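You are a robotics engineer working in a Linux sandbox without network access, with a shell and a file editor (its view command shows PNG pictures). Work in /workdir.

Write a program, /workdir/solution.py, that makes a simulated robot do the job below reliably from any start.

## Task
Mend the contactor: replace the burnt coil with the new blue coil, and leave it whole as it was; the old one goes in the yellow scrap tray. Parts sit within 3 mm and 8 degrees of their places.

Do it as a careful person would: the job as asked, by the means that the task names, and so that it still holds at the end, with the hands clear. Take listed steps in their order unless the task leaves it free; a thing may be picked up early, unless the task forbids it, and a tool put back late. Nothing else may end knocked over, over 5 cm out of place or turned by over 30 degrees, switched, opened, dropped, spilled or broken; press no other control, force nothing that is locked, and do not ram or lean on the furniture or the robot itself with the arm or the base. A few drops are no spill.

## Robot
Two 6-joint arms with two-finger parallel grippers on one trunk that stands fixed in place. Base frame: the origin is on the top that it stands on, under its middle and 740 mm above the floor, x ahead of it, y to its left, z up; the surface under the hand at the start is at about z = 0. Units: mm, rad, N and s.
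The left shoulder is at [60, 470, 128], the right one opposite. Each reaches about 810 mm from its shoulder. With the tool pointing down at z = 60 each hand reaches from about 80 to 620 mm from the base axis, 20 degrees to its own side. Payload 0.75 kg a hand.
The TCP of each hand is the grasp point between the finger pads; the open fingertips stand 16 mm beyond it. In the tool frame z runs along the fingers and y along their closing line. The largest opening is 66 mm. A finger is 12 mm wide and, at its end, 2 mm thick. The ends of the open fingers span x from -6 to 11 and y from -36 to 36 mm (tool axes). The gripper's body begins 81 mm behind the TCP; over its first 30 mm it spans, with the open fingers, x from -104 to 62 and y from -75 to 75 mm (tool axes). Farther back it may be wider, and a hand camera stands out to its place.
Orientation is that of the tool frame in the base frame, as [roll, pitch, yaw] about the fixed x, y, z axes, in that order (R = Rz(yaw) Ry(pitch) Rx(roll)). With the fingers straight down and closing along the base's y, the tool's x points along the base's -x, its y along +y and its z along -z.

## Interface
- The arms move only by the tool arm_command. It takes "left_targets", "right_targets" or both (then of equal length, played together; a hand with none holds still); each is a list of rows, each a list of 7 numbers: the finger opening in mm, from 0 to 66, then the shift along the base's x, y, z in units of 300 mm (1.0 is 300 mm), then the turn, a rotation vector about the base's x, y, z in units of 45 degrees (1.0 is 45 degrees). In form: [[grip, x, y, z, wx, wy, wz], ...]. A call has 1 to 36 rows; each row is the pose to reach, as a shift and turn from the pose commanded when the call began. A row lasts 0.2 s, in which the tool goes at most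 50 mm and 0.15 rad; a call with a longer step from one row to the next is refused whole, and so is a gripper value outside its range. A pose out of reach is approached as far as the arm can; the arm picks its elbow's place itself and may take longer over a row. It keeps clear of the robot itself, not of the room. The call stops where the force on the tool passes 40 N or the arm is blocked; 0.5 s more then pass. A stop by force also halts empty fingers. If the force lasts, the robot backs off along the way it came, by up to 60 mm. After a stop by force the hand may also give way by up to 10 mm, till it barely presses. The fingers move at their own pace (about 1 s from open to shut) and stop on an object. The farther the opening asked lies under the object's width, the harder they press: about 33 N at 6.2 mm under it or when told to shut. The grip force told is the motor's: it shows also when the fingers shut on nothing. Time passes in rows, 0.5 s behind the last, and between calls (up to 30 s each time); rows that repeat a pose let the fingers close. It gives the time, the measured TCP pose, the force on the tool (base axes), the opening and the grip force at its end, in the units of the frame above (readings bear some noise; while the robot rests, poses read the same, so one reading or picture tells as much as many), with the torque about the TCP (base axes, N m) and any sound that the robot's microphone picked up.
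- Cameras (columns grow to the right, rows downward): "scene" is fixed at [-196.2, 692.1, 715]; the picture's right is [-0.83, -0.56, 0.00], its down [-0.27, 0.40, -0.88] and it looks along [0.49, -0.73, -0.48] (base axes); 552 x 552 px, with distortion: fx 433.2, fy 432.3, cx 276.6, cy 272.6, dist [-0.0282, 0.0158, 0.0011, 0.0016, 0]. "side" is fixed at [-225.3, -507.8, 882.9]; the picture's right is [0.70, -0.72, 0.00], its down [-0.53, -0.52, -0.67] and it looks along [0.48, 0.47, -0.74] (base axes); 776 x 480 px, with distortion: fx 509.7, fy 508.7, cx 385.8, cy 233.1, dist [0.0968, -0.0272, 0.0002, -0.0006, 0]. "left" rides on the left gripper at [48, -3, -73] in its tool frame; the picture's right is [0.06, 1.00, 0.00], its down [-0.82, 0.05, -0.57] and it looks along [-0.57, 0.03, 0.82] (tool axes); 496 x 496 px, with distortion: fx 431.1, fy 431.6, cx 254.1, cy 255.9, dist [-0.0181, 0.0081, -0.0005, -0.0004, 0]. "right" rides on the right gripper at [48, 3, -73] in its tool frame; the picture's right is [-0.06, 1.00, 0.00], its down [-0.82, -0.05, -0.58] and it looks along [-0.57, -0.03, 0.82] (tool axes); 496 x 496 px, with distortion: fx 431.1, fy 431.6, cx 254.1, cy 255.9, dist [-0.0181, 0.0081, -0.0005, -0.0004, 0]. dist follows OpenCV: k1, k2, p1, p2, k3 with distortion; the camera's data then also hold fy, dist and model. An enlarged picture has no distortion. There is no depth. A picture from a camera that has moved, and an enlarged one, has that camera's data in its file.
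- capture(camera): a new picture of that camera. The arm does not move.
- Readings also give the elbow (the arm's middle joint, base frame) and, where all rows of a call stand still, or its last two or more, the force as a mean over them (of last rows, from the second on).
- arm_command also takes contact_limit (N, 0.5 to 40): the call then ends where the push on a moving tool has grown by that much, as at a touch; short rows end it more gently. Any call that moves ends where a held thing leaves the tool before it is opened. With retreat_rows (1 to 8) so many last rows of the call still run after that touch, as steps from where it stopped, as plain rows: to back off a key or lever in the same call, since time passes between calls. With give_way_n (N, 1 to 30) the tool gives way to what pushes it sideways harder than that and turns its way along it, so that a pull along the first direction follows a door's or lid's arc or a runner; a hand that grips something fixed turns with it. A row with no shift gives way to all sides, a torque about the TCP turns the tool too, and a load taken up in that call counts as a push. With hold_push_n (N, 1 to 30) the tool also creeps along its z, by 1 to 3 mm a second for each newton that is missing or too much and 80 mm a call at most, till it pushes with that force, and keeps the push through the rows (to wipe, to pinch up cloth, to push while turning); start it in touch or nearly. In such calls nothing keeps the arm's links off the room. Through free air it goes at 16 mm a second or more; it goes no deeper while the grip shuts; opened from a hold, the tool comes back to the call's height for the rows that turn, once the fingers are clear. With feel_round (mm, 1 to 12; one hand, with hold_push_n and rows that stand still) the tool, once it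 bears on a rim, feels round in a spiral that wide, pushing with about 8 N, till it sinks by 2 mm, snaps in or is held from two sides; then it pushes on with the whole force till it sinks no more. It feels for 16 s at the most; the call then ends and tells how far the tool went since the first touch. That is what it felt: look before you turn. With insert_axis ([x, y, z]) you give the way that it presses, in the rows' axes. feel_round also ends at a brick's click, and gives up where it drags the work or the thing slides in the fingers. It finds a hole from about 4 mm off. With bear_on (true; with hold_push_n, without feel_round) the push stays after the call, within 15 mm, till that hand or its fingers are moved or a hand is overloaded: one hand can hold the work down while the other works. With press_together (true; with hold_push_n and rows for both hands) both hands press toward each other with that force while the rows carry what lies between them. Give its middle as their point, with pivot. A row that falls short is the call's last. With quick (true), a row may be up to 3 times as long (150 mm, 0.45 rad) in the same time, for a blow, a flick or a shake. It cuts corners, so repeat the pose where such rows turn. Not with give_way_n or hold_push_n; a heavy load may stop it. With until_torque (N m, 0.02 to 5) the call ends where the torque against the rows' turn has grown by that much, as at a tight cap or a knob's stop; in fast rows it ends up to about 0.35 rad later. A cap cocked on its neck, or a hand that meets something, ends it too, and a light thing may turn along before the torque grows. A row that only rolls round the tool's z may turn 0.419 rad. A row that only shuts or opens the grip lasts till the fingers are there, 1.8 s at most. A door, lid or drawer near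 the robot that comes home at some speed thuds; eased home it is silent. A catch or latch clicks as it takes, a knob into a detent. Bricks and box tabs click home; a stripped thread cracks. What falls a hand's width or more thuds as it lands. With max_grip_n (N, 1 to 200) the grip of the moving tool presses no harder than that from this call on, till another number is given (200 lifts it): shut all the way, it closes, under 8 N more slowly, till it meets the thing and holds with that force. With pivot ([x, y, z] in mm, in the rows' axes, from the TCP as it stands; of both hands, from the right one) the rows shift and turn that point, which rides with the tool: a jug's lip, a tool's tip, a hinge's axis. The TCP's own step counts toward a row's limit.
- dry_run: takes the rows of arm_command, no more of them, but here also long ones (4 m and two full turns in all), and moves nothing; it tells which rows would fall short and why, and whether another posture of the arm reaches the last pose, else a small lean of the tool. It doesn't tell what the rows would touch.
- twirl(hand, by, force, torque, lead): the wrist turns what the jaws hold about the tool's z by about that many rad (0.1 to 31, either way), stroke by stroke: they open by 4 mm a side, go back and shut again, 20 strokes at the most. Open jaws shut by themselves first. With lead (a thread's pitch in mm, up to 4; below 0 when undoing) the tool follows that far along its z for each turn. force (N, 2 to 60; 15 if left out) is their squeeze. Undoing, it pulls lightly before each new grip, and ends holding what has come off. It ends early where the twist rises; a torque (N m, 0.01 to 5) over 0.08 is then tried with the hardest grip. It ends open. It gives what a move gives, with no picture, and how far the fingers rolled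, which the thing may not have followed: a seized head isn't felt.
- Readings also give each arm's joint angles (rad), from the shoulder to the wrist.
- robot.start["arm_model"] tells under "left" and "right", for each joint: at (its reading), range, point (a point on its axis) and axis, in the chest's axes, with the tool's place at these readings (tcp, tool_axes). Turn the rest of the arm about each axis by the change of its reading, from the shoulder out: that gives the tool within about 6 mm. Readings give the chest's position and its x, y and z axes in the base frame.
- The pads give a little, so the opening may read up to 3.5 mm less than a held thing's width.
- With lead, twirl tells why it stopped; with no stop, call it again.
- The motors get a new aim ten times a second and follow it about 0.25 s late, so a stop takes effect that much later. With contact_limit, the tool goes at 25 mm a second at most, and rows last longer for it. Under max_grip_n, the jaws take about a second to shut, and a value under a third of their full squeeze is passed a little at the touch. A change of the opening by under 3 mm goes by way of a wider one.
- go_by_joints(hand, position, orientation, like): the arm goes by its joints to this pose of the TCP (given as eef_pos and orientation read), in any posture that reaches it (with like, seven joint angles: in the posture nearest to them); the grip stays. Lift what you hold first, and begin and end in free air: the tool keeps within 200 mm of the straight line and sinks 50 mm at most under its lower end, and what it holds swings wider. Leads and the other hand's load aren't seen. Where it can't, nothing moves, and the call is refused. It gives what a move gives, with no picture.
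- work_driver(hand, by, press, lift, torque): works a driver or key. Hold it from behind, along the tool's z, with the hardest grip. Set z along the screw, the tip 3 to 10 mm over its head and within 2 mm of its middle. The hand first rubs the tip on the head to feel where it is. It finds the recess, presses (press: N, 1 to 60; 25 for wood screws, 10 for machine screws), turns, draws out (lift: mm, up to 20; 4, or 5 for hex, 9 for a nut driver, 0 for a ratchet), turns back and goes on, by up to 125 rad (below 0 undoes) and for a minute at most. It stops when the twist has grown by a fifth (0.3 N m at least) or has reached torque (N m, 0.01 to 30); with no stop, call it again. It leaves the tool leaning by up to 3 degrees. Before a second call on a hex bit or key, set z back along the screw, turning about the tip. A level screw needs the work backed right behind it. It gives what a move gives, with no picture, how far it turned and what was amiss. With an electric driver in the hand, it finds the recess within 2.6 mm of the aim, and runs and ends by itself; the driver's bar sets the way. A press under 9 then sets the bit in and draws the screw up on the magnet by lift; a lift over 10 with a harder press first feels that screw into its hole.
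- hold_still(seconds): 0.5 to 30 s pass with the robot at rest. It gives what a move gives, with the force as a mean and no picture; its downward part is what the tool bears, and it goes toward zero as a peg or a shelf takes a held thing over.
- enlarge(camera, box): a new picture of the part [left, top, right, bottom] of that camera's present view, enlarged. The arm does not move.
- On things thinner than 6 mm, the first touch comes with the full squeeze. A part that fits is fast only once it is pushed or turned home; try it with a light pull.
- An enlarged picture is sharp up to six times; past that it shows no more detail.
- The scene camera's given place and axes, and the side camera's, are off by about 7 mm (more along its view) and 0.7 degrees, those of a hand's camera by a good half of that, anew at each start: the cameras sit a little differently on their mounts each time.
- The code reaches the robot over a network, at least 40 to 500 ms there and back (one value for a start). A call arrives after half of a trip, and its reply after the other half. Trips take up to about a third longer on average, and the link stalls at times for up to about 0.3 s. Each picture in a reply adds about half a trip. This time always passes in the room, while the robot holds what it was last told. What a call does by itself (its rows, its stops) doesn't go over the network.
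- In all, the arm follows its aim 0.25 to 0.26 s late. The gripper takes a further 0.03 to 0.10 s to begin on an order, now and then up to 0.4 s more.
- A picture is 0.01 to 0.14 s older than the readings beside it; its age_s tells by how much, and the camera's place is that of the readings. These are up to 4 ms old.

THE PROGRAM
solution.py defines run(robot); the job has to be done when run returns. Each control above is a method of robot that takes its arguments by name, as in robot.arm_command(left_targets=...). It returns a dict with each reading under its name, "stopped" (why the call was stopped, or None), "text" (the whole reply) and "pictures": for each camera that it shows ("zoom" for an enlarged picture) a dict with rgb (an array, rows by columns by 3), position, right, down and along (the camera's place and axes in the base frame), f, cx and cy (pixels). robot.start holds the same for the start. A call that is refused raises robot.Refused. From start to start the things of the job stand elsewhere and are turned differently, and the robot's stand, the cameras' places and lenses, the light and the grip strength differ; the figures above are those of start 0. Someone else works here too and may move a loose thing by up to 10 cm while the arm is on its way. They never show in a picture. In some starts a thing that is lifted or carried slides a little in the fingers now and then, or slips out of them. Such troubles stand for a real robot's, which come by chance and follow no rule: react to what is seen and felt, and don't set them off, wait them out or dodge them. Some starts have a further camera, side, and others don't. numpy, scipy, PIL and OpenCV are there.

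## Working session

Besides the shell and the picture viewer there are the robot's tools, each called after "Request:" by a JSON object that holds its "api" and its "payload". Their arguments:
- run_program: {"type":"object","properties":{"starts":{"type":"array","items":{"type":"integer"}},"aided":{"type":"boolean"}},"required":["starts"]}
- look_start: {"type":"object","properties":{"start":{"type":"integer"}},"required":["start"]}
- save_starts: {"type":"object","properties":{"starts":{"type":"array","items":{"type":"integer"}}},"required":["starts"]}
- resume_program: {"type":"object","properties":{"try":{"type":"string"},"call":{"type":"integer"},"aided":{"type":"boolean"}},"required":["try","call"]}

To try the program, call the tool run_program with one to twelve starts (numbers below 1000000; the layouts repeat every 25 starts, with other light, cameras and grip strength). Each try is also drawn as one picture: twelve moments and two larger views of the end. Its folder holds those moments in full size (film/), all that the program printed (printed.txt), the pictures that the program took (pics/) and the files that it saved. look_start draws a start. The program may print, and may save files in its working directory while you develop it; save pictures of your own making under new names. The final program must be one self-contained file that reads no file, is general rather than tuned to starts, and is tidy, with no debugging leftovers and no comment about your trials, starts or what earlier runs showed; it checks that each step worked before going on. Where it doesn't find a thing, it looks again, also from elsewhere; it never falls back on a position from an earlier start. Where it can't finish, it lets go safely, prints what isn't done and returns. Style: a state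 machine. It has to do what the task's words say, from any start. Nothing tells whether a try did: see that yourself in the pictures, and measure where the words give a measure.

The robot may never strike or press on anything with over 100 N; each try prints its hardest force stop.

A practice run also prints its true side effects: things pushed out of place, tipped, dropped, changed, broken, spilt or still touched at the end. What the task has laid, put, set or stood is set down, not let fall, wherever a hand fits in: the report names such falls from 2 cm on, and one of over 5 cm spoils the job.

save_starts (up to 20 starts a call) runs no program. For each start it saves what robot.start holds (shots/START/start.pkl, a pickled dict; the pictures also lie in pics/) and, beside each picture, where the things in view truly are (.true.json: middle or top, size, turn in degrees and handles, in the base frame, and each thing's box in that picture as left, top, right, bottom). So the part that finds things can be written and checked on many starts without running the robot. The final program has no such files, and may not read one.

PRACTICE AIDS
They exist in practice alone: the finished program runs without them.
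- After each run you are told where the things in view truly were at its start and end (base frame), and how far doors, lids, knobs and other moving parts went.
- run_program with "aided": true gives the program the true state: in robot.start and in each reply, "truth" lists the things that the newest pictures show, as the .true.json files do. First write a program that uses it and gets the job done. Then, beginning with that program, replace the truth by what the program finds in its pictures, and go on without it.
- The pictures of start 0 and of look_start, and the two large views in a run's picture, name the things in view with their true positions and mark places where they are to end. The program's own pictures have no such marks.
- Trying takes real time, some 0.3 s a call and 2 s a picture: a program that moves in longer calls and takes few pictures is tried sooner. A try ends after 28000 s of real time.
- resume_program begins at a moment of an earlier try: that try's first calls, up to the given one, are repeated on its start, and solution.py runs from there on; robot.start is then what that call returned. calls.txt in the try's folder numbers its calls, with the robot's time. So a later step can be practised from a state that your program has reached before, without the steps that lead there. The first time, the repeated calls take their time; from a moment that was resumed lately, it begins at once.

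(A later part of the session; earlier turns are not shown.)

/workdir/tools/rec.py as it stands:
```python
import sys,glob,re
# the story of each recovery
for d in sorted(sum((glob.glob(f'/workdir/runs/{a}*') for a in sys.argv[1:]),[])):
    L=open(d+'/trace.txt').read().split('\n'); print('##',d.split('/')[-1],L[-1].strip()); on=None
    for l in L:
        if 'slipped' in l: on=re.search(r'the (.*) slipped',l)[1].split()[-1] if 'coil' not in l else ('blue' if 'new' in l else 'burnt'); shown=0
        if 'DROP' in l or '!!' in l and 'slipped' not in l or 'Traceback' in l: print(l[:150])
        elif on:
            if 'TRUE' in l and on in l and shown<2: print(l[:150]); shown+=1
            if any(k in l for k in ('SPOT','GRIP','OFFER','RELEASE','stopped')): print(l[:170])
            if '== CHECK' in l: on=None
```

Request:
{"api": "run_program", "payload": {"starts": [139,137,98,141,142,143], "aided": true}}

```text
start 139: the program ran to its end; ended at 827 s after 395 calls; force stops 0; side effects: none; picture: runs/037_start139/film.png
truly, at the start (base frame, mm): new blue coil middle [283.0, 56.0, 13.0], turned -98.0 degrees; white coil retainer middle [250.0, -70.0, 51.0], turned -90.0 degrees; grey arc cover middle [250.0, -70.0, 90.0], turned -90.0 degrees; burnt coil middle [250.0, -70.0, 33.0], turned -90.0 degrees; scrap tray top [186.0, -313.0, 4.0], turned -56.0 degrees; leaflet middle [502.0, -63.0, 133.0], turned -75.0 degrees; clear fuse cover middle [320.0, 210.0, 18.0], turned -90.0 degrees; yellow scrap tray middle [186.0, -313.0, 15.0], turned -56.0 degrees; green fuse middle [220.0, 225.0, 15.0], turned -90.0 degrees; clear fuse cover middle [320.0, 270.0, 18.0], turned -90.0 degrees; red fuse middle [220.0, 271.0, 15.0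], turned -90.0 degrees; insulating tape middle [495.0, -400.0, 10.0], turned 90.0 degrees; clear fuse cover middle [320.0, 330.0, 18.0], turned -90.0 degrees; green fuse middle [220.0, 317.0, 15.0], turned -90.0 degrees; marker pen middle [595.0, -470.0, 9.0], turned 115.0 degrees
truly, at the end (base frame, mm): new blue coil middle [250.0, -70.0, 33.0], turned -90.0 degrees; white coil retainer middle [249.0, -70.0, 51.0], turned -90.0 degrees; red armature middle [250.0, -69.0, 72.0], turned -90.0 degrees; grey arc cover middle [250.0, -70.0, 90.0], turned 90.0 degrees; burnt coil middle [187.0, -311.0, 17.0], turned -115.0 degrees; scrap tray top [186.0, -313.0, 4.0], turned -56.0 degrees; clear fuse cover middle [320.0, 330.0, 18.0], turned -90.0 degrees; clear fuse cover middle [320.0, 274.0, 18.0], turned -88.0 degrees; green fuse middle [220.0, 317.0, 15.0], turned -90.0 degrees; red fuse middle [220.0, 271.0, 15.0], turned -90.0 degrees; yellow scrap tray middle [186.0, -313.0, 15.0], turned -56.0 degrees; clear fuse cover middle [357.0, 230.0, 18.0], turned -93.0 degrees; insulating tape middle [495.0, -400.0, 10.0], turned 90.0 degrees; green fuse middle [222.0, 225.0, 15.0], turned -90.0 degrees; leaflet middle [554.0, 510.0, 133.0], turned -90.0 degrees; marker pen middle [595.0, -470.0, 9.0], turned 115.0 degrees
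PARK: the arc cover slipped out of the fingers
PARK: the armature slipped out of the fingers
solution.py:1114: UserWarning: Gimbal lock detected. Setting third angle to zero since it is not possible to uniquely determine all angles.
  arm.swing(self.wing(arm))
PARK: the retainer slipped out of the fingers
The contactor is mended and the burnt coil lies in the scrap tray.

start 137: the program ran to its end; ended at 471 s after 280 calls; force stops 0; side effects: none; picture: runs/037_start137/film.png
truly, at the start (base frame, mm): new blue coil middle [358.0, -85.0, 13.0], turned 78.0 degrees; white coil retainer middle [250.0, -20.0, 51.0], turned -90.0 degrees; grey arc cover middle [250.0, -20.0, 90.0], turned -90.0 degrees; burnt coil middle [250.0, -20.0, 33.0], turned -90.0 degrees; scrap tray top [204.0, -217.0, 4.0], turned -90.0 degrees; leaflet middle [523.0, -55.0, 133.0], turned -84.0 degrees; yellow scrap tray middle [204.0, -217.0, 15.0], turned -90.0 degrees; clear fuse cover middle [320.0, 260.0, 18.0], turned -90.0 degrees; green fuse middle [220.0, 275.0, 15.0], turned -90.0 degrees; clear fuse cover middle [320.0, 320.0, 18.0], turned -90.0 degrees; red fuse middle [220.0, 321.0, 15.0], turned -90.0 degrees; insulating tape middle [495.0, -350.0, 10.0], turned 90.0 degrees; clear fuse cover middle [320.0, 380.0, 18.0], turned -90.0 degrees
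truly, at the end (base frame, mm): new blue coil middle [250.0, -20.0, 33.0], turned 90.0 degrees; white coil retainer middle [251.0, -19.0, 51.0], turned -90.0 degrees; grey arc cover middle [250.0, -20.0, 90.0], turned -90.0 degrees; burnt coil middle [204.0, -216.0, 17.0], turned -90.0 degrees; scrap tray top [204.0, -217.0, 4.0], turned -90.0 degrees; clear fuse cover middle [320.0, 380.0, 18.0], turned -90.0 degrees; clear fuse cover middle [320.0, 320.0, 18.0], turned -90.0 degrees; red fuse middle [220.0, 321.0, 15.0], turned -90.0 degrees; clear fuse cover middle [320.0, 260.0, 18.0], turned -90.0 degrees; green fuse middle [220.0, 275.0, 15.0], turned -90.0 degrees; insulating tape middle [495.0, -350.0, 10.0], turned 90.0 degrees; yellow scrap tray middle [204.0, -217.0, 15.0], turned -90.0 degrees; leaflet middle [554.0, 560.0, 133.0], turned -90.0 degrees; marker pen middle [595.0, -420.0, 9.0], turned 115.0 degrees; leaflet middle [523.0, -55.0, 133.0], turned -84.0 degrees
PARK: the arc cover slipped out of the fingers
FIT: the new coil slipped out of the fingers
The contactor is mended and the burnt coil lies in the scrap tray.

start 98: the program ran to its end; ended at 1425 s after 689 calls; force stops 0; side effects: none; picture: runs/037_start98/film.png
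truly, at the start (base frame, mm): new blue coil middle [75.0, 68.0, 13.0], turned -67.0 degrees; white coil retainer middle [250.0, -70.0, 51.0], turned -90.0 degrees; red armature middle [250.0, -70.0, 72.0], turned -90.0 degrees; grey arc cover middle [250.0, -70.0, 90.0], turned -90.0 degrees; burnt coil middle [250.0, -70.0, 33.0], turned -90.0 degrees; scrap tray top [214.0, -290.0, 4.0], turned -63.0 degrees; leaflet middle [439.0, -54.0, 133.0], turned -88.0 degrees; clear fuse cover middle [320.0, 210.0, 18.0], turned -90.0 degrees; green fuse middle [220.0, 225.0, 15.0], turned -90.0 degrees; yellow scrap tray middle [214.0, -290.0, 15.0], turned -63.0 degrees; clear fuse cover middle [320.0, 270.0, 18.0], turned -90.0 degrees; red fuse middle [220.0, 271.0, 15.0], turned -90.0 degrees; insulating tape middle [495.0, -400.0, 10.0], turned 90.0 degrees; green fuse middle [220.0, 317.0, 15.0], turned -90.0 degrees; clear fuse cover middle [320.0, 330.0, 18.0], turned -90.0 degrees; marker pen middle [595.0, -470.0, 9.0], turned 115.0 degrees
truly, at the end (base frame, mm): new blue coil middle [250.0, -70.0, 33.0], turned 90.0 degrees; white coil retainer middle [250.0, -69.0, 51.0], turned -90.0 degrees; red armature middle [250.0, -68.0, 72.0], turned -90.0 degrees; grey arc cover middle [250.0, -70.0, 90.0], turned -90.0 degrees; burnt coil middle [213.0, -289.0, 17.0], turned 57.0 degrees; scrap tray top [214.0, -290.0, 4.0], turned -63.0 degrees; clear fuse cover middle [320.0, 330.0, 18.0], turned -90.0 degrees; green fuse middle [220.0, 317.0, 15.0], turned -90.0 degrees; clear fuse cover middle [320.0, 270.0, 18.0], turned -90.0 degrees; red fuse middle [220.0, 271.0, 15.0], turned -90.0 degrees; yellow scrap tray middle [214.0, -290.0, 15.0], turned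 -63.0 degrees; clear fuse cover middle [320.0, 210.0, 18.0], turned -90.0 degrees; insulating tape middle [495.0, -400.0, 10.0], turned 90.0 degrees; green fuse middle [220.0, 225.0, 15.0], turned -90.0 degrees; leaflet middle [554.0, 510.0, 133.0], turned -90.0 degrees; marker pen middle [595.0, -470.0, 9.0], turned 115.0 degrees
PARK: the new coil slipped out of the fingers
solution.py:1114: UserWarning: Gimbal lock detected. Setting third angle to zero since it is not possible to uniquely determine all angles.
  arm.swing(self.wing(arm))
PARK: the arc cover slipped out of the fingers
PARK: the armature slipped out of the fingers
SCRAP: the burnt coil slipped out of the fingers
GRASP: the fingers do not get to the burnt coil
GRASP: the fingers did not get the burnt coil
GRASP: the fingers did not get the burnt coil
FIT: the new coil slipped out of the fingers
The contactor is mended and the burnt coil lies in the scrap tray.

start 141: the program ran to its end; ended at 579 s after 343 calls; force stops 0; side effects: none; picture: runs/037_start141/film.png
truly, at the start (base frame, mm): new blue coil middle [148.0, -111.0, 13.0], turned 143.0 degrees; white coil retainer middle [250.0, -120.0, 51.0], turned -90.0 degrees; red armature middle [250.0, -120.0, 72.0], turned -90.0 degrees; grey arc cover middle [250.0, -120.0, 90.0], turned -90.0 degrees; burnt coil middle [250.0, -120.0, 33.0], turned -90.0 degrees; scrap tray top [145.0, -253.0, 4.0], turned -123.0 degrees; leaflet middle [554.0, 460.0, 133.0], turned -90.0 degrees; clear fuse cover middle [320.0, 280.0, 18.0], turned -90.0 degrees; green fuse middle [220.0, 267.0, 15.0], turned -90.0 degrees; insulating tape middle [495.0, -450.0, 10.0], turned 90.0 degrees; clear fuse cover middle [320.0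, 220.0, 18.0], turned -90.0 degrees; red fuse middle [220.0, 221.0, 15.0], turned -90.0 degrees; green fuse middle [220.0, 175.0, 15.0], turned -90.0 degrees; clear fuse cover middle [320.0, 160.0, 18.0], turned -90.0 degrees; yellow scrap tray middle [145.0, -253.0, 15.0], turned -123.0 degrees; marker pen middle [595.0, -520.0, 9.0], turned 115.0 degrees
truly, at the end (base frame, mm): new blue coil middle [250.0, -120.0, 33.0], turned 91.0 degrees; white coil retainer middle [250.0, -119.0, 51.0], turned -90.0 degrees; red armature middle [250.0, -120.0, 72.0], turned -90.0 degrees; grey arc cover middle [250.0, -120.0, 90.0], turned -90.0 degrees; burnt coil middle [143.0, -254.0, 17.0], turned 28.0 degrees; scrap tray top [145.0, -253.0, 4.0], turned -123.0 degrees; clear fuse cover middle [320.0, 280.0, 18.0], turned -90.0 degrees; green fuse middle [220.0, 267.0, 15.0], turned -90.0 degrees; clear fuse cover middle [320.0, 220.0, 18.0], turned -90.0 degrees; leaflet middle [554.0, 460.0, 133.0], turned -90.0 degrees; red fuse middle [220.0, 221.0, 15.0], turned -90.0 degrees; insulating tape middle [495.0, -450.0, 10.0], turned 90.0 degrees; yellow scrap tray middle [145.0, -253.0, 15.0], turned -123.0 degrees; clear fuse cover middle [320.0, 160.0, 18.0], turned -90.0 degrees; green fuse middle [220.0, 175.0, 15.0], turned -90.0 degrees; leaflet middle [543.0, -131.0, 133.0], turned -102.0 degrees
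PARK: the arc cover slipped out of the fingers
solution.py:1114: UserWarning: Gimbal lock detected. Setting third angle to zero since it is not possible to uniquely determine all angles.
  arm.swing(self.wing(arm))
PARK: the armature slipped out of the fingers
SCRAP: the burnt coil slipped out of the fingers
GRASP: the retainer is no longer under the hand
The contactor is mended and the burnt coil lies in the scrap tray.

start 142: the program ran to its end; ended at 754 s after 375 calls; force stops 0; side effects: none; picture: runs/037_start142/film.png
truly, at the start (base frame, mm): new blue coil middle [120.0, 114.0, 13.0], turned 95.0 degrees; white coil retainer middle [250.0, -20.0, 51.0], turned -90.0 degrees; red armature middle [250.0, -20.0, 72.0], turned -90.0 degrees; grey arc cover middle [250.0, -20.0, 90.0], turned -90.0 degrees; burnt coil middle [250.0, -20.0, 33.0], turned -90.0 degrees; scrap tray top [186.0, -230.0, 4.0], turned -56.0 degrees; clear fuse cover middle [320.0, 260.0, 18.0], turned -90.0 degrees; yellow scrap tray middle [186.0, -230.0, 15.0], turned -56.0 degrees; leaflet middle [522.0, -36.0, 133.0], turned -87.0 degrees; green fuse middle [220.0, 275.0, 15.0], turned -90.0 degrees; clear fuse cover middle [320.0, 320.0, 18.0], turned -90.0 degrees; red fuse middle [220.0, 321.0, 15.0], turned -90.0 degrees; insulating tape middle [495.0, -350.0, 10.0], turned 90.0 degrees; clear fuse cover middle [320.0, 380.0, 18.0], turned -90.0 degrees; marker pen middle [595.0, -420.0, 9.0], turned 115.0 degrees
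truly, at the end (base frame, mm): new blue coil middle [250.0, -19.0, 33.0], turned 90.0 degrees; white coil retainer middle [251.0, -19.0, 51.0], turned -90.0 degrees; red armature middle [250.0, -19.0, 72.0], turned 90.0 degrees; grey arc cover middle [250.0, -20.0, 90.0], turned -90.0 degrees; burnt coil middle [186.0, -232.0, 17.0], turned -86.0 degrees; scrap tray top [186.0, -230.0, 4.0], turned -56.0 degrees; clear fuse cover middle [320.0, 380.0, 18.0], turned -90.0 degrees; clear fuse cover middle [320.0, 320.0, 18.0], turned -90.0 degrees; red fuse middle [220.0, 321.0, 15.0], turned -90.0 degrees; clear fuse cover middle [320.0, 260.0, 18.0], turned -90.0 degrees; green fuse middle [220.0, 275.0, 15.0], turned -90.0 degrees; insulating tape middle [495.0, -350.0, 10.0], turned 90.0 degrees; yellow scrap tray middle [186.0, -230.0, 15.0], turned -56.0 degrees; leaflet middle [553.0, 560.0, 133.0], turned -90.0 degrees; marker pen middle [595.0, -420.0, 9.0], turned 115.0 degrees; leaflet middle [522.0, -36.0, 133.0], turned -87.0 degrees
PARK: the new coil slipped out of the fingers
PARK: the arc cover slipped out of the fingers
PARK: the armature slipped out of the fingers
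OFFER: the armature slipped out of the fingers
PARK: the retainer slipped out of the fingers
The contactor is mended and the burnt coil lies in the scrap tray.

start 143: the program ran to its end; ended at 559 s after 341 calls; force stops 0; side effects: none; picture: runs/037_start143/film.png
truly, at the start (base frame, mm): new blue coil middle [238.0, 76.0, 13.0], turned -6.0 degrees; white coil retainer middle [250.0, -70.0, 51.0], turned -90.0 degrees; red armature middle [250.0, -70.0, 72.0], turned -90.0 degrees; grey arc cover middle [250.0, -70.0, 90.0], turned -90.0 degrees; burnt coil middle [250.0, -70.0, 33.0], turned -90.0 degrees; scrap tray top [246.0, -267.0, 4.0], turned -69.0 degrees; leaflet middle [519.0, -54.0, 133.0], turned -76.0 degrees; clear fuse cover middle [320.0, 210.0, 18.0], turned -90.0 degrees; yellow scrap tray middle [246.0, -267.0, 15.0], turned -69.0 degrees; clear fuse cover middle [320.0, 270.0, 18.0], turned -90.0 degrees; green fuse middle [220.0, 225.0, 15.0], turned -90.0 degrees; red fuse middle [220.0, 271.0, 15.0], turned -90.0 degrees; clear fuse cover middle [320.0, 330.0, 18.0], turned -90.0 degrees; insulating tape middle [495.0, -400.0, 10.0], turned 90.0 degrees; green fuse middle [220.0, 317.0, 15.0], turned -90.0 degrees; marker pen middle [595.0, -470.0, 9.0], turned 115.0 degrees
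truly, at the end (base frame, mm): new blue coil middle [250.0, -70.0, 33.0], turned -91.0 degrees; white coil retainer middle [250.0, -70.0, 51.0], turned 90.0 degrees; red armature middle [250.0, -69.0, 72.0], turned -90.0 degrees; grey arc cover middle [250.0, -70.0, 90.0], turned -90.0 degrees; burnt coil middle [248.0, -266.0, 17.0], turned -100.0 degrees; scrap tray top [246.0, -267.0, 4.0], turned -69.0 degrees; clear fuse cover middle [320.0, 330.0, 18.0], turned -90.0 degrees; clear fuse cover middle [320.0, 270.0, 18.0], turned -90.0 degrees; green fuse middle [220.0, 317.0, 15.0], turned -90.0 degrees; red fuse middle [220.0, 271.0, 15.0], turned -90.0 degrees; yellow scrap tray middle [246.0, -267.0, 15.0], turned -69.0 degrees; clear fuse cover middle [320.0, 210.0, 18.0], turned -90.0 degrees; insulating tape middle [495.0, -400.0, 10.0], turned 90.0 degrees; green fuse middle [220.0, 225.0, 15.0], turned -90.0 degrees; leaflet middle [554.0, 510.0, 133.0], turned -90.0 degrees; marker pen middle [595.0, -470.0, 9.0], turned 115.0 degrees
PARK: the new coil slipped out of the fingers
PARK: the arc cover slipped out of the fingers
PARK: the retainer slipped out of the fingers
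The contactor is mended and the burnt coil lies in the scrap tray.
```

```bash
cd /workdir && python tools/rec.py 037_start139 037_start98 037_start142 037_start141 | cut -c1-170
```

```text
## 037_start139 827.1 cpu 289 pictures 119
  94.3 DROP nasty arc cover (216.6 -25.8 151.0 y-84.7 t49.8)
 107.5       TRUE grey arc cover [233.0, 209.0, 23.0] 146.0 12
 107.5   SPOT v20 arc cover (232.6 206.4 23.0 y-34.3 t12.6) 19s
 107.5   GRIP left across [0. 1. 0.] along [ 0.1  0.  -1. ] at [ 1.7  0.  22.3] gape [66.   6.3] spare 65
 137.1   SPOT v21 arc cover (241.1 215.2 25.8 y-41.0 t15.8) 32s
 137.1   GRIP left across [0. 1. 0.] along [ 0.2  0.  -1. ] at [ 1.3  0.  22.4] gape [66.   6.3] spare 70
 169.0   SPOT v22 arc cover (239.6 216.6 26.0 y-40.8 t16.1) 31s
 212.9       TRUE grey arc cover [233.0, 209.0, 45.0] 146.0 13
 255.6 DROP armature (316.5 -111.6 104.6 y-90.8 t0.7)
 262.8       TRUE red armature [256.0, -71.0, 85.0] -85.0 57
 262.8   SPOT v32 armature no 15s
 280.0   SPOT v33 armature no 12s
 295.3   SPOT v35 armature no 10s
 308.6   SPOT v37 armature no 11s
 322.1   SPOT v38 armature no 3s
 327.3   SPOT v39 armature (254.0 -73.5 83.7 y-85.3 t57.0) 13s
 327.3   GRIP right across [0. 0. 1.] along [-0.2 -1.   0. ] at [-0.9 10.4 12. ] gape [66.  12.4] spare 59
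 344.6   SPOT v40 armature (255.7 -74.8 87.8 y-85.4 t56.9) 16s
 378.4       TRUE red armature [255.0, -71.0, 90.0] -85.0 57
 378.4 == OFFER armature
 419.4 == RELEASE armature
 483.6 DROP nasty retainer (270.4 -97.0 156.7 y-79.2 t58.1)
 497.2       TRUE white coil retainer [344.0, -8.0, 5.0] -136.0 0
 497.2   SPOT v56 retainer (341.3 -13.8 6.2 y-135.5 t4.8) 15s
 497.2   GRIP left across [-1.  0.  0.] along [ 0.   0.1 -1. ] at [ 0.   1.8 18.9] gape [66.   6.1] spare 0
 522.4   SPOT v57 retainer (349.8 -5.9 5.2 y-141.6 t1.6) 11s
 522.4   GRIP left across [0. 1. 0.] along [-0.2  0.  -1. ] at [ 5.9  0.  18.6] gape [66.  3.] spare 9
 539.3   SPOT v58 retainer (351.4 -1.8 7.2 y-141.7 t2.1) 15s
 571.9       TRUE white coil retainer [345.0, -8.0, 23.0] -135.0 1
## 037_start141 579.2 cpu 173 pictures 103
  39.6 DROP nasty arc cover (342.8 -112.4 145.7 y-87.3 t35.7)
  53.0       TRUE grey arc cover [421.0, -89.0, 12.0] -104.0 180
  53.0   SPOT v13 arc cover (422.4 -97.5 14.3 y-104.0 t177.6) 21s
  53.0   GRIP right across [0. 1. 0.] along [0. 0. 1.] at [-3.4  0.  -1.9] gape [66.   6.3] spare -11
  77.9   SPOT v14 arc cover (424.1 -95.8 12.2 y-104.5 t179.7) 24s
 111.5       TRUE grey arc cover [420.0, -90.0, 26.0] -104.0 179
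 111.5 == OFFER arc cover
 146.9 == RELEASE arc cover
 205.7 DROP armature (371.0 -118.1 39.0 y-89.9 t0.6)
 214.1       TRUE red armature [366.0, -110.0, 12.0] -90.0 0
 214.1   SPOT v28 armature (368.7 -116.8 12.9 y-90.1 t2.8) 13s
 214.1   GRIP right across [ 0. -1.  0.] along [-0.  0. -1.] at [-3.  0. 22.] gape [66.   7.1] spare 33
 229.5   SPOT v29 armature (369.2 -116.5 12.3 y-90.2 t0.4) 13s
 255.4       TRUE red armature [366.0, -111.0, 29.0] -90.0 1
 323.6 DROP burnt coil (178.3 -223.6 107.0 y-92.1 t1.0)
 330.2       TRUE burnt coil [188.0, -123.0, 30.0] 3.0 27
 330.2   SPOT v46 burnt coil (191.1 -127.8 29.5 y-179.4 t24.4) 15s
 346.8   GRIP right across [ 0. -1.  0.] along [-0.1  0.  -1. ] at [-0.8  0.  29.5] gape [66.   2.4] spare 92
 352.9   SPOT v48 burnt coil (191.2 -128.4 29.6 y-178.0 t25.0) 19s
 384.6       TRUE burnt coil [187.0, -132.0, 43.0] 1.0 23
 445.8 !! Setback('the retainer is no longer under the hand') 
## 037_start142 753.9 cpu 252 pictures 115
  62.9 DROP new coil (119.0 -0.5 77.2 y89.8 t0.5)
  79.0       TRUE new blue coil [122.0, 68.0, 13.0] 74.0 0
  79.0   SPOT v13 new coil (118.7 71.6 13.4 y73.8 t0.8) 14s
  79.0   GRIP right across [0. 1. 0.] along [-0.  0. -1.] at [ 3.2  0.  28.5] gape [66. 11.] spare 23
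  96.1   SPOT v14 new coil (118.6 71.6 13.2 y74.3 t0.4) 15s
 122.5       TRUE new blue coil [122.0, 67.0, 27.0] 74.0 1
 170.2       TRUE grey arc cover [250.0, -20.0, 91.0] -90.0 0
 170.2   SPOT v24 arc cover (246.9 -16.4 91.4 y-90.6 t0.4) 19s
 170.2   GRIP right across [ 0. -1.  0.] along [-0.  0. -1.] at [-2.9  0.  22. ] gape [66.   6.3] spare 52
 191.3   SPOT v25 arc cover (247.2 -16.5 91.0 y-90.6 t0.9) 22s
 225.9       TRUE grey arc cover [250.0, -20.0, 104.0] -90.0 1
 263.7 DROP nasty armature (219.6 -50.4 149.2 y-90.1 t56.7)
 277.3       TRUE red armature [352.0, -54.0, 40.0] 167.0 90
 277.3   SPOT v35 armature no 4s
 283.7   SPOT v36 armature no 12s
 299.0   SPOT v38 armature (348.6 -51.1 40.3 y-11.9 t90.5) 13s
 299.0   GRIP right across [0. 0. 1.] along [ 0. -1.  0.] at [-3.1 10.  12. ] gape [66. 10.] spare 50
 318.8   SPOT v39 armature (351.6 -51.2 45.6 y-12.7 t89.8) 10s
 342.9       TRUE red armature [351.0, -56.0, 56.0] 168.0 89
 342.9 == OFFER armature
 354.8       TRUE red armature [353.0, -37.0, 36.0] -177.0 0
 354.8   SPOT v43 armature (349.5 -32.7 36.4 y3.4 t1.3) 15s
 354.8   GRIP right across [ 0. -1.  0.] along [ 0.  0. -1.] at [-3.1  0.  22. ] gape [66.   5.7] spare 46
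 373.4   SPOT v44 armature (349.7 -33.3 36.8 y3.1 t0.7) 15s
 403.8       TRUE red armature [352.0, -38.0, 53.0] -177.0 1
 444.7 DROP nasty retainer (217.6 -26.6 164.0 y-86.5 t50.2)
 458.1       TRUE white coil retainer [169.0, -122.0, 5.0] -77.0 180
 458.1   SPOT v54 retainer no 12s
 472.3   SPOT v55 retainer (168.1 -119.2 11.0 y-77.6 t7.0) 13s
 472.3   GRIP right across [ 0. -1.  0.] along [ 0.  0. -1.] at [-3.1  0.  18.7] gape [66.   6.8] spare 67
 489.1   SPOT v56 retainer (165.9 -119.8 6.6 y-77.3 t2.3) 11s
 514.4       TRUE white coil retainer [168.0, -123.0, 26.0] -77.0 179
## 037_start98 1424.5 cpu 533 pictures 186
  82.3 DROP nasty new coil (131.7 57.7 103.8 y72.4 t53.5)
 102.6       TRUE new blue coil [209.0, 64.0, 13.0] -80.0 180
 102.6   SPOT v13 new coil (204.8 61.3 13.2 y99.6 t179.7) 16s
 102.6   GRIP left across [0. 1. 0.] along [-0.  0.  1.] at [-2.9  0.  -2.5] gape [66.   7.7] spare 88
 129.7   SPOT v14 new coil (204.6 64.0 13.4 y100.2 t179.5) 14s
 155.3       TRUE new blue coil [209.0, 66.0, 31.0] -80.0 179
 155.3 == OFFER new coil
 191.2 == RELEASE new coil
 245.1 DROP nasty arc cover (184.0 -1.1 125.7 y-91.0 t1.8)
 258.1       TRUE grey arc cover [140.0, 1.0, 27.0] -96.0 90
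 258.1   SPOT v28 arc cover (135.8 -1.9 27.2 y-96.2 t90.2) 15s
 258.1   GRIP right across [ 0.  0. -1.] along [-0.  1.  0.] at [ -2.9 -10.   16.1] gape [66.  11.3] spare 21
 277.9   SPOT v29 arc cover (135.5 -1.1 27.1 y-96.7 t89.8) 14s
 302.8       TRUE grey arc cover [139.0, 2.0, 46.0] -96.0 90
 302.8 == OFFER arc cover
 336.5 == RELEASE arc cover
 388.2 DROP nasty armature (202.6 57.1 139.2 y-102.0 t54.2)
 401.7       TRUE red armature [247.0, 158.0, 13.0] -69.0 179
 401.7   SPOT v43 armature (242.8 155.2 12.5 y-69.5 t178.2) 13s
 401.7   GRIP left across [ 0. -1.  0.] along [0. 0. 1.] at [3. 0. 2.] gape [66.   7.4] spare 48
 422.4   SPOT v44 armature (242.2 159.2 13.0 y-68.7 t178.1) 12s
 449.7       TRUE red armature [246.0, 160.0, 34.0] -69.0 178
 449.7 == OFFER armature
 483.2 == RELEASE armature
 582.2       TRUE burnt coil [69.0, -35.0, 22.0] 8.0 90
 582.2   SPOT v67 burnt coil no 18s
 602.4   SPOT v68 burnt coil no 14s
 621.1   SPOT v70 burnt coil no 0s
 625.2   SPOT v71 burnt coil (215.9 -250.2 23.2 y-152.0 t28.4) 17s
 644.9   GRIP right across [ 0. -1.  0.] along [-0.1  0.  -1. ] at [-1.7  0.  28.7] gape [56.  4.] spare 34
 649.8   SPOT v73 burnt coil no 15s
 669.0   SPOT v74 burnt coil no 16s
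 686.7   SPOT v75 burnt coil no 15s
 706.3   SPOT v77 burnt coil no 1s
 710.5   SPOT v78 burnt coil no 16s
 728.9   SPOT v80 burnt coil no 16s
 748.6   SPOT v81 burnt coil no 0s
 753.0   SPOT v82 burnt coil no 16s
 771.0   SPOT v83 burnt coil (65.5 -38.0 22.5 y-172.5 t91.4) 15s
 771.0   GRIP right across [ 0.  0. -1.] along [0.4 0.9 0. ] at [ -9.1 -14.5  13. ] gape [66.  4.] spare 1
 796.9   SPOT v84 burnt coil (62.4 -38.4 24.9 y-172.8 t86.8) 15s
 824.2 !! Setback('the fingers do not get to the burnt coil') 
 834.5   SPOT v88 retainer (108.0 -159.3 4.5 y-89.5 t0.0) 1s
 834.5   SPOT v88 armature (249.7 62.9 12.0 y1.5 t0.0) 1s
 834.5   SPOT v88 arc cover (116.6 54.3 12.0 y-96.9 t0.0) 1s
 834.5   SPOT v88 new coil (109.1 -89.9 13.0 y-90.2 t0.0) 1s
 834.5   SPOT v88 scrap tray no 0s
 841.2   SPOT v89 burnt coil (64.7 -37.8 22.2 y-172.8 t90.6) 12s
 856.1   GRIP left across [ 0.  -0.2  1. ] along [-0.   1.   0.2] at [  3.  -15.4  12. ] gape [66.  10.1] spare 3
 872.5   SPOT v91 burnt coil (65.7 -36.8 23.0 y-172.5 t88.6) 9s
 909.7 !! Setback('the fingers did not get the burnt coil') 
 925.9   SPOT v100 retainer no 1s
 925.9   SPOT v100 armature no 1s
 925.9   SPOT v100 arc cover (116.3 53.4 12.0 y-96.8 t0.0) 0s
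 925.9   SPOT v100 new coil (108.9 -90.2 13.0 y-90.2 t0.0) 1s
 925.9   SPOT v100 scrap tray no 0s
 930.1   SPOT v101 burnt coil (64.8 -38.1 22.2 y-172.6 t89.6) 10s
 944.6   GRIP right across [ 0.  0. -1.] along [0.4 0.9 0. ] at [-21.3 -14.3  13. ] gape [38.   4.3] spare 8
 944.6   GRIP drag right (64.9 -39.4 69.8 y-82.5 t15.0) [-45.   0.   0.] margin -2
 974.6       TRUE burnt coil [68.0, -38.0, 22.0] 8.0 90
 974.6   SPOT v103 burnt coil (62.0 -40.7 23.0 y-172.0 t90.1) 17s
 995.5   GRIP left across [-0.  -0.2  1. ] along [0.  1.  0.2] at [  2.2 -15.5  12.1] gape [66. 12.] spare 3
1013.0   SPOT v105 burnt coil (65.1 -38.1 22.8 y-172.0 t89.5) 8s
1049.2 !! Setback('the fingers did not get the burnt coil') 
1066.0   SPOT v114 retainer no 1s
1066.0   SPOT v114 armature no 1s
1066.0   SPOT v114 arc cover (116.4 53.5 12.0 y-96.8 t0.0) 0s
1066.0   SPOT v114 new coil (109.0 -90.1 13.0 y-90.0 t0.0) 1s
1066.0   SPOT v114 scrap tray no 0s
1070.3   SPOT v115 burnt coil (63.2 -40.4 22.2 y-171.7 t89.6) 12s
1087.0   GRIP left across [0. 0. 1.] along [-0.  1.  0.] at [ -8.9 -19.5  13. ] gape [38.  5.] spare -1
1105.0   SPOT v117 burnt coil (64.9 -38.7 23.2 y-171.6 t89.2) 7s
1124.8 == OFFER burnt coil
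1155.0 == RELEASE burnt coil
1184.7   GRIP right across [ 0. -1.  0.] along [ 0.  0. -1.] at [-3.   0.  28.5] gape [66. 11.] spare 64
1241.4       TRUE new blue coil [173.0, -78.0, 13.0] 90.0 0
1241.4   SPOT v138 new coil (168.2 -80.1 13.5 y-90.5 t1.0) 9s
1241.4   GRIP right across [ 0. -1.  0.] along [ 0.  0. -1.] at [-3.2  0.  28.5] gape [56.   3.8] spare 60
1252.5   SPOT v139 new coil (168.1 -80.3 13.1 y-90.5 t0.1) 10s
1276.5       TRUE new blue coil [175.0, -80.0, 31.0] 90.0 1
```

View /workdir/runs/037_start139/film.png

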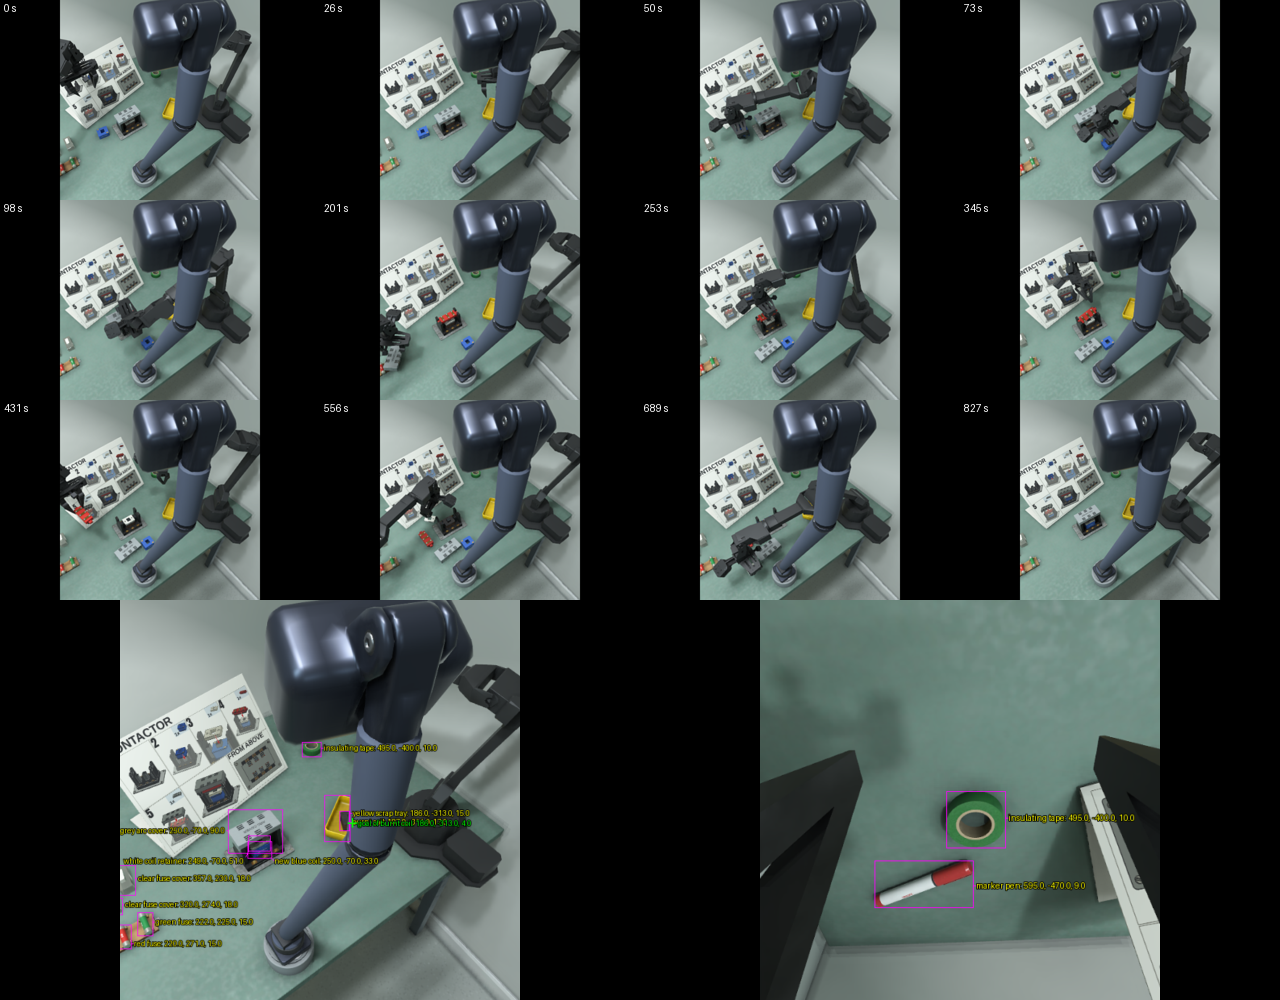

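```bash
cd /workdir && awk '$1>=540 && $1<=584' runs/037_start98/trace.txt | cut -c1-220 | head -40; echo ......; awk '$1>=790 && $1<=826' runs/037_start98/trace.txt | cut -c1-220; echo .....;  awk '$1>=870 && $1<=911' runs/037_start98/trace.txt | cut -c1-220
```

```text
 540.7  r #253 cmd n1 g0 (110.6 -157.8 78.9 y-90.2 t0.5) o34.7 F [-0.3  0.5  0.5]   
 542.0  r #254 cmd n3 g0 (109.3 -159.3 54.8 y-90.1 t0.1) o34.7 F [0.7 0.4 1.5]   
 542.0       TRUE white coil retainer [115.0, -159.0, 37.0] -90.0 2
 542.0    v59 retainer 0.82/122 (109.4 -161.4 31.5 y-90.1 t2.1) d 5.2 2.4 m4
 544.8  r #256 cmd n5 g0 (108.0 -159.9 31.1 y-89.8 t1.9) o34.7 F [0.3 0.8 1.8] cont=16  
 547.1  r #257 cmd n8 g0 (108.4 -158.7 22.8 y-89.7 t2.1) o34.7 F [-0.6 -1.6  6.2] hold=3  
 548.3  r #258 cmd n2 g50 (108.3 -159.1 21.9 y-89.7 t1.9) o49.8 F [ 0.  -0.1  1.4]   
 549.8  r #259 cmd n4 g50 (108.2 -161.9 51.7 y-89.6 t1.6) o49.8 F [ 0.3  0.6 -2.3]   
 551.0  r #260 cmd n2 g66 (108.7 -161.7 52.2 y-90.2 t1.5) o66.0 F [ 0.1 -0.3 -2.5]   
 551.0 == CHECK retainer
 552.3  r #261 cmd n3 g66 (109.5 -160.6 76.2 y-90.2 t1.4) o66.0 F [ 0.5  0.5 -2.3]   
 553.6  r #262 cmd n3 g66 (107.7 -195.2 76.6 y-90.2 t0.3) o66.0 F [0.2 4.6 0.2]   
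 553.6       TRUE white coil retainer [113.0, -158.0, 5.0] -89.0 0
 553.6    v60 housing 0.87/93 (245.7 -73.1 -0.0 y-90.4 t0.0) d 0.7 0.1 m0
 553.6    v60 retainer 0.92/140 (107.9 -159.5 -0.2 y-89.7 t0.1) d 0.7 0.1 m0
 553.6 == AIM burnt coil
 556.4  r #264 cmd n7 g66 (185.1 -328.5 132.3 y-120.7 t1.1) o66.0 F [ 2.1  2.  -0.8]   
 556.4    v61 housing 0.86/288 (245.1 -72.2 0.2 y-90.3 t0.0) d 0.4 0.0 m0
 556.4    v61 tray 0.96/268 (208.1 -292.5 -0.3 y117.3 t0.5) d 1.0 0.5 m2
 556.4 == FIND burnt coil
 559.3  r #266 cmd n9 g66 (246.7 -98.9 114.1 y-90.4 t0.4) o66.0 F [-1.9 -3.3 -1. ]   
 559.3    v62 housing 0.88/475 (245.4 -72.9 0.3 y-90.3 t0.1) d 0.4 0.1 m0
 559.3    v62 burnt 0.98/128 (245.5 -72.6 19.8 y-90.1 t0.0) d 0.3 0.1 m0
 559.3 == GRASP burnt coil
 561.2  r #268 cmd n4 g66 (245.1 -69.8 75.3 y-89.6 t0.1) o66.0 F [-1.9 -3.5  0. ]   
 561.2    v63 housing 0.86/355 (245.1 -72.9 0.1 y-90.2 t0.1) d 0.4 0.1 m1
 561.2    v63 burnt 0.95/126 (245.4 -72.5 19.6 y-90.1 t0.1) d 0.4 0.2 m0
 563.7  r #270 cmd n6 g66 (245.3 -68.0 50.3 y-90.0 t0.4) o66.0 F [-0.2 -0.2  1.5] cont=20  
 564.5  r #271 cmd n1 g66 (244.6 -69.0 46.6 y-90.0 t0.2) o66.0 F [1.6 4.5 0.4]   
 565.4  r #272 cmd n1 g66 (245.3 -70.0 46.2 y-90.2 t0.2) o66.0 F [ 1.8  4.6 -1.6]   
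 565.4    v64 housing 0.87/244 (245.3 -72.4 0.2 y-90.2 t0.1) d 0.2 0.1 m1
 565.4    v64 burnt 0.86/123 (245.3 -72.4 19.6 y-90.2 t0.1) d 0.4 0.1 m0
 566.8  r #274 cmd n1 g66 (245.2 -69.2 47.4 y-90.0 t0.1) o66.0 F [-0.5  0.6 -3.1] cont=20  
 566.8    v65 housing 0.86/238 (245.2 -72.7 -0.2 y-90.2 t0.0) d 0.2 0.0 m0
 566.8    v65 burnt 0.85/124 (245.2 -72.5 19.6 y-90.1 t0.1) d 0.4 0.1 m0
 568.9  r #276 cmd n2 g0 (245.3 -68.7 48.3 y-90.1 t0.1) o43.3 F [0.4 0.7 0.1]   
 568.9 == LIFT burnt coil
 571.8  r #277 cmd n11 g0 (246.0 -68.5 86.9 y-90.2 t0.5) o43.3 F [-0.2  0.9 -3.7]   
 571.8       TRUE burnt coil [251.0, -70.0, 72.0] -90.0 1
 571.8    v66 burnt 0.86/140 (246.0 -71.8 58.0 y-90.4 t0.2) d 1.0 0.6 m0
......
 796.9  r #323 cmd n20 g66 (71.8 -41.6 105.0 y-170.7 t23.4) o66.0 F [-1.1 -4.5 -1. ]   
 796.9    v84 housing 0.68/63 (245.3 -72.7 0.1 y-90.2 t0.0) d 0.2 0.0 m0
 796.9    v84 burnt 0.89/102 (62.6 -24.9 21.5 y-173.1 t88.0) d 1.7 3.5 m0
 796.9    v84 burnt 0.77/146 (62.9 -29.2 21.9 y7.5 t77.0) d 4.4 11.6 m2
 796.9    v84 burnt 0.92/127 (64.1 -50.1 21.6 y-172.5 t89.7) d 1.9 7.5 m1
 796.9    v84 burnt 0.67/133 (66.5 -28.8 19.6 y-72.2 t78.4) d 6.0 10.9 m3
 796.9    v84 burnt 0.90/129 (60.9 -24.4 21.0 y7.4 t90.0) d 2.9 14.9 m3
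 796.9    v84 burnt 0.71/105 (66.2 -51.2 20.6 y-155.1 t92.7) d 5.4 15.7 m4
 796.9    v84 burnt 0.68/132 (66.0 -28.9 20.3 y-75.9 t78.4) d 4.7 15.3 m3
 796.9    v84 burnt 0.93/137 (64.3 -51.4 23.1 y-172.8 t93.2) d 2.0 14.6 m2
 796.9    v84 burnt 0.64/85 (-7.4 -10.2 31.2 y90.1 t116.2) d 0.8 2.5 m0
 796.9    v84 burnt 0.69/176 (65.3 -54.5 28.3 y-172.2 t102.8) d 3.2 13.8 m2
 796.9    v84 burnt 0.94/105 (60.8 -25.8 21.8 y-172.7 t86.6) d 0.2 0.2 m0
 796.9    v84 burnt 0.90/125 (60.8 -24.3 21.6 y-172.5 t90.3) d 0.2 0.2 m0
 796.9    v84 burnt 0.92/126 (64.1 -50.0 21.3 y7.4 t89.5) d 0.3 0.5 m0
 796.9   SPOT v84 burnt coil (62.4 -38.4 24.9 y-172.8 t86.8) 15s
 796.9 == GRASP burnt coil
 813.9  r #325 cmd n3 g66 (99.4 -30.9 86.3 y-174.5 t30.5) o66.0 F [-1.3 -4.2  0.2]   
 815.3  r #326 cmd n3 g66 (94.3 -30.3 75.5 y-174.1 t30.6) o66.0 F [0.6 0.  2. ] cont=20  
 815.3    v85 housing 1.00/14 (244.8 -72.6 -0.4 y-90.2 t0.0) d 0.6 0.0 m1
 815.3    v85 burnt 0.92/102 (61.7 -25.2 21.3 y-173.0 t87.3) d 3.0 1.0 m2
 816.8  r #328 cmd n1 g66 (92.8 -32.1 67.2 y-174.4 t30.0) o66.0 F [ 1.8  5.7 -0.8] cont=20  
 817.7  r #329 cmd n1 g66 (92.9 -32.4 69.7 y-174.3 t29.6) o66.0 F [ 1.7  4.4 -1.4]   
 817.7    v86 housing 0.09/6 (245.3 -72.5 0.0 y-90.2 t0.0) d 0.0 0.0 m0
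 817.7    v86 burnt 0.89/102 (61.4 -25.3 20.3 y-172.8 t87.8) d 1.6 1.0 m1
 820.9  r #331 cmd n9 g66 (73.5 -35.6 43.9 y-173.4 t28.2) o66.0 F [0.2 1.9 9.1] cont=20  
 821.8  r #332 cmd n1 g66 (72.2 -34.4 41.5 y-174.2 t27.9) o66.0 F [-2.9 -6.  12.2]   
 822.7  r #333 cmd n1 g66 (72.2 -33.9 41.7 y-174.7 t28.1) o66.0 F [-4.7 -7.8 20. ]   
 822.7    v87 burnt 0.90/102 (61.9 -25.1 20.7 y-173.1 t88.1) d 0.6 2.1 m1
 824.2  r #335 cmd n2 g66 (73.0 -34.6 38.5 y-174.2 t26.8) o66.0 F [-2.7 -1.6 20. ] cont=20  
 824.2 !! Setback('the fingers do not get to the burnt coil') 
 824.2 == RECOVER burnt coil
 825.2  r #336 cmd n2 g66 (73.1 -34.6 38.3 y-174.1 t26.6) o66.0 F [-2.8 -0.6 19.7]   
.....
 871.6  l #350 cmd n7 g66 (152.6 -40.3 96.4 y7.2 t11.4) o66.1 F [-0.1  5.3 -0.2]   
 872.5  l #351 cmd n1 g66 (154.2 -36.0 95.6 y7.1 t10.7) o66.1 F [ 1.  -5.7 -0.7]   
 872.5    v91 housing 0.96/23 (245.9 -71.3 -0.0 y-90.1 t0.0) d 0.3 0.1 m0
 872.5    v91 burnt 0.96/176 (60.9 -24.0 19.7 y-172.6 t89.0) d 3.5 2.7 m1
 872.5    v91 burnt 0.93/175 (65.0 -49.7 20.5 y-172.6 t91.0) d 9.6 1.7 m3
 872.5    v91 burnt 0.94/175 (61.8 -23.8 20.0 y7.3 t89.1) d 10.1 1.5 m4
 872.5    v91 burnt 0.68/177 (64.8 -22.8 23.2 y-148.4 t89.1) d 9.8 0.8 m4
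 872.5    v91 burnt 0.85/161 (67.1 -49.8 20.6 y-160.0 t91.8) d 12.2 7.1 m6
 872.5    v91 burnt 0.87/176 (60.2 -24.3 17.4 y-100.8 t88.6) d 2.9 4.7 m1
 872.5    v91 burnt 0.87/176 (63.5 -50.0 17.9 y-112.1 t91.2) d 3.6 4.6 m1
 872.5    v91 burnt 0.85/146 (60.1 -23.7 19.0 y6.6 t90.5) d 7.5 6.5 m3
 872.5    v91 burnt 0.98/175 (63.4 -50.1 19.3 y-172.6 t91.3) d 9.8 7.4 m4
 872.5    v91 burnt 0.73/161 (47.6 -27.4 1.4 y5.4 t91.7) d 16.4 5.5 m10
 872.5    v91 burnt 0.96/176 (63.6 -50.1 18.8 y-172.7 t91.4) d 8.9 13.7 m5
 872.5    v91 burnt 0.68/164 (54.7 -53.0 4.1 y-166.0 t90.6) d 18.1 9.6 m13
 872.5    v91 burnt 0.90/176 (59.8 -24.5 17.2 y-49.4 t88.3) d 7.1 17.6 m5
 872.5    v91 burnt 0.98/176 (60.5 -24.3 19.1 y-172.5 t88.6) d 0.6 0.1 m0
 872.5    v91 burnt 0.96/176 (64.2 -49.8 20.0 y-172.6 t91.0) d 0.1 0.1 m0
 872.5    v91 burnt 0.96/176 (60.5 -24.3 18.5 y-172.5 t88.4) d 0.5 0.2 m0
 872.5   SPOT v91 burnt coil (65.7 -36.8 23.0 y-172.5 t88.6) 9s
 872.5 == GRASP burnt coil
 883.9  l #353 cmd n7 g66 (98.4 -27.9 93.5 y8.0 t12.9) o66.1 F [ 1.8 -6.7  0. ]   
 884.8  l #354 cmd n9 g66 (98.4 -27.8 93.6 y8.1 t12.9) o66.1 F [ 1.2 -6.  -0.4] cont=20  
 885.6  l #355 cmd n4 g66 (98.4 -27.7 93.7 y8.1 t12.9) o66.1 F [ 1.8 -6.9 -0.7]   
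 886.5  l #356 cmd n4 g66 (98.5 -27.6 93.7 y8.2 t13.0) o66.1 F [ 1.4 -5.8 -0.1]   
 886.5    v92 burnt 0.88/197 (62.6 -23.3 21.5 y-172.6 t89.1) d 2.0 2.0 m2
 887.7  l #358 cmd n9 g66 (98.8 -27.7 94.2 y8.2 t13.1) o66.1 F [-0.3 -5.6 -0.1] cont=20  
 888.6  l #359 cmd n4 g66 (98.8 -27.6 94.3 y8.2 t13.1) o66.1 F [ 1.8 -5.5 -0.7]   
 889.5  l #360 cmd n4 g66 (98.5 -27.9 94.2 y8.3 t13.1) o66.1 F [ 1.4 -5.8 -1.5]   
 889.5    v93 burnt 0.86/194 (62.6 -23.8 21.2 y-172.6 t89.2) d 0.8 0.4 m0
 890.8  l #362 cmd n9 g66 (98.7 -27.8 94.5 y8.3 t13.1) o66.1 F [ 1.5 -4.6 -0.2] cont=20  
 891.6  l #363 cmd n4 g66 (98.6 -27.7 94.6 y8.3 t13.1) o66.1 F [ 2.2 -4.3 -1.1]   
 892.5  l #364 cmd n4 g66 (98.6 -27.7 94.6 y8.3 t13.1) o66.1 F [ 1.8 -4.9 -0.8]   
 892.5    v94 burnt 0.88/200 (62.7 -23.7 21.3 y-172.7 t89.2) d 0.1 0.4 m0
 893.8  l #366 cmd n9 g66 (98.5 -27.6 94.9 y8.3 t13.1) o66.1 F [ 1.4 -4.1  0.3] cont=20  
 894.6  l #367 cmd n4 g66 (98.4 -27.3 95.2 y8.3 t13.1) o66.1 F [ 0.8 -4.1 -0.7]   
 895.5  l #368 cmd n4 g66 (98.4 -27.3 95.3 y8.3 t13.1) o66.1 F [ 1.4 -4.4  0. ]   
 895.5    v95 burnt 0.88/198 (62.5 -23.5 21.0 y-172.6 t89.4) d 0.4 0.4 m0
 896.7  l #370 cmd n15 g66 (98.4 -27.3 95.6 y8.3 t13.1) o66.1 F [ 1.4 -4.4 -0.8] cont=20  
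 897.6  l #371 cmd n6 g66 (98.4 -27.2 95.7 y8.3 t13.1) o66.1 F [ 1.8 -5.1 -0.4]   
 898.5  l #372 cmd n6 g66 (98.4 -27.2 95.8 y8.3 t13.1) o66.1 F [ 1.7 -3.4 -0.6]   
 898.5    v96 burnt 0.91/196 (62.4 -23.5 20.8 y-172.6 t89.4) d 0.3 0.7 m0
 899.7  l #374 cmd n15 g66 (98.7 -27.2 95.7 y8.3 t13.1) o66.1 F [ 1.6 -3.1 -1.9] cont=20  
 900.7  l #375 cmd n6 g66 (98.6 -27.2 95.8 y8.3 t13.3) o66.1 F [ 2.1 -4.2 -0.5]   
 901.6  l #376 cmd n6 g66 (98.6 -27.2 95.9 y8.3 t13.3) o66.1 F [ 1.  -2.7 -1.4]   
 901.6    v97 burnt 0.94/193 (62.8 -23.6 20.5 y-172.6 t89.3) d 0.5 0.1 m0
 902.8  l #378 cmd n15 g66 (98.6 -27.1 96.1 y8.2 t13.2) o66.1 F [ 1.5 -4.1 -0.7] cont=20  
 903.7  l #379 cmd n6 g66 (98.5 -27.1 96.2 y8.2 t13.2) o66.1 F [ 1.4 -2.4 -0.4]   
 904.5  l #380 cmd n6 g66 (98.5 -27.1 96.0 y8.2 t13.2) o66.1 F [ 1.5 -3.1 -1.8]   
 904.5    v98 burnt 0.93/196 (62.7 -23.5 20.3 y-172.8 t89.4) d 0.3 0.2 m0
 905.7  l #382 cmd n15 g66 (98.5 -27.2 96.1 y8.2 t13.2) o66.1 F [ 1.7 -1.7 -0.1] cont=20  
 906.6  l #383 cmd n6 g66 (98.4 -27.2 96.2 y8.2 t13.2) o66.1 F [ 1.9 -3.  -0.7]   
 907.5  l #384 cmd n6 g66 (98.4 -27.2 96.3 y8.2 t13.4) o66.1 F [ 1.6 -3.6 -1.1]   
 907.5    v99 burnt 0.94/199 (62.7 -23.6 20.3 y-172.7 t89.3) d 0.1 0.2 m0
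 909.7  l #386 cmd n2 g0 (98.9 -27.3 96.9 y8.2 t13.5) o0.2 F [ 0.7 -1.7  0.2]   
 909.7 !! Setback('the fingers did not get the burnt coil') 
 909.7 == RECOVER burnt coil
```

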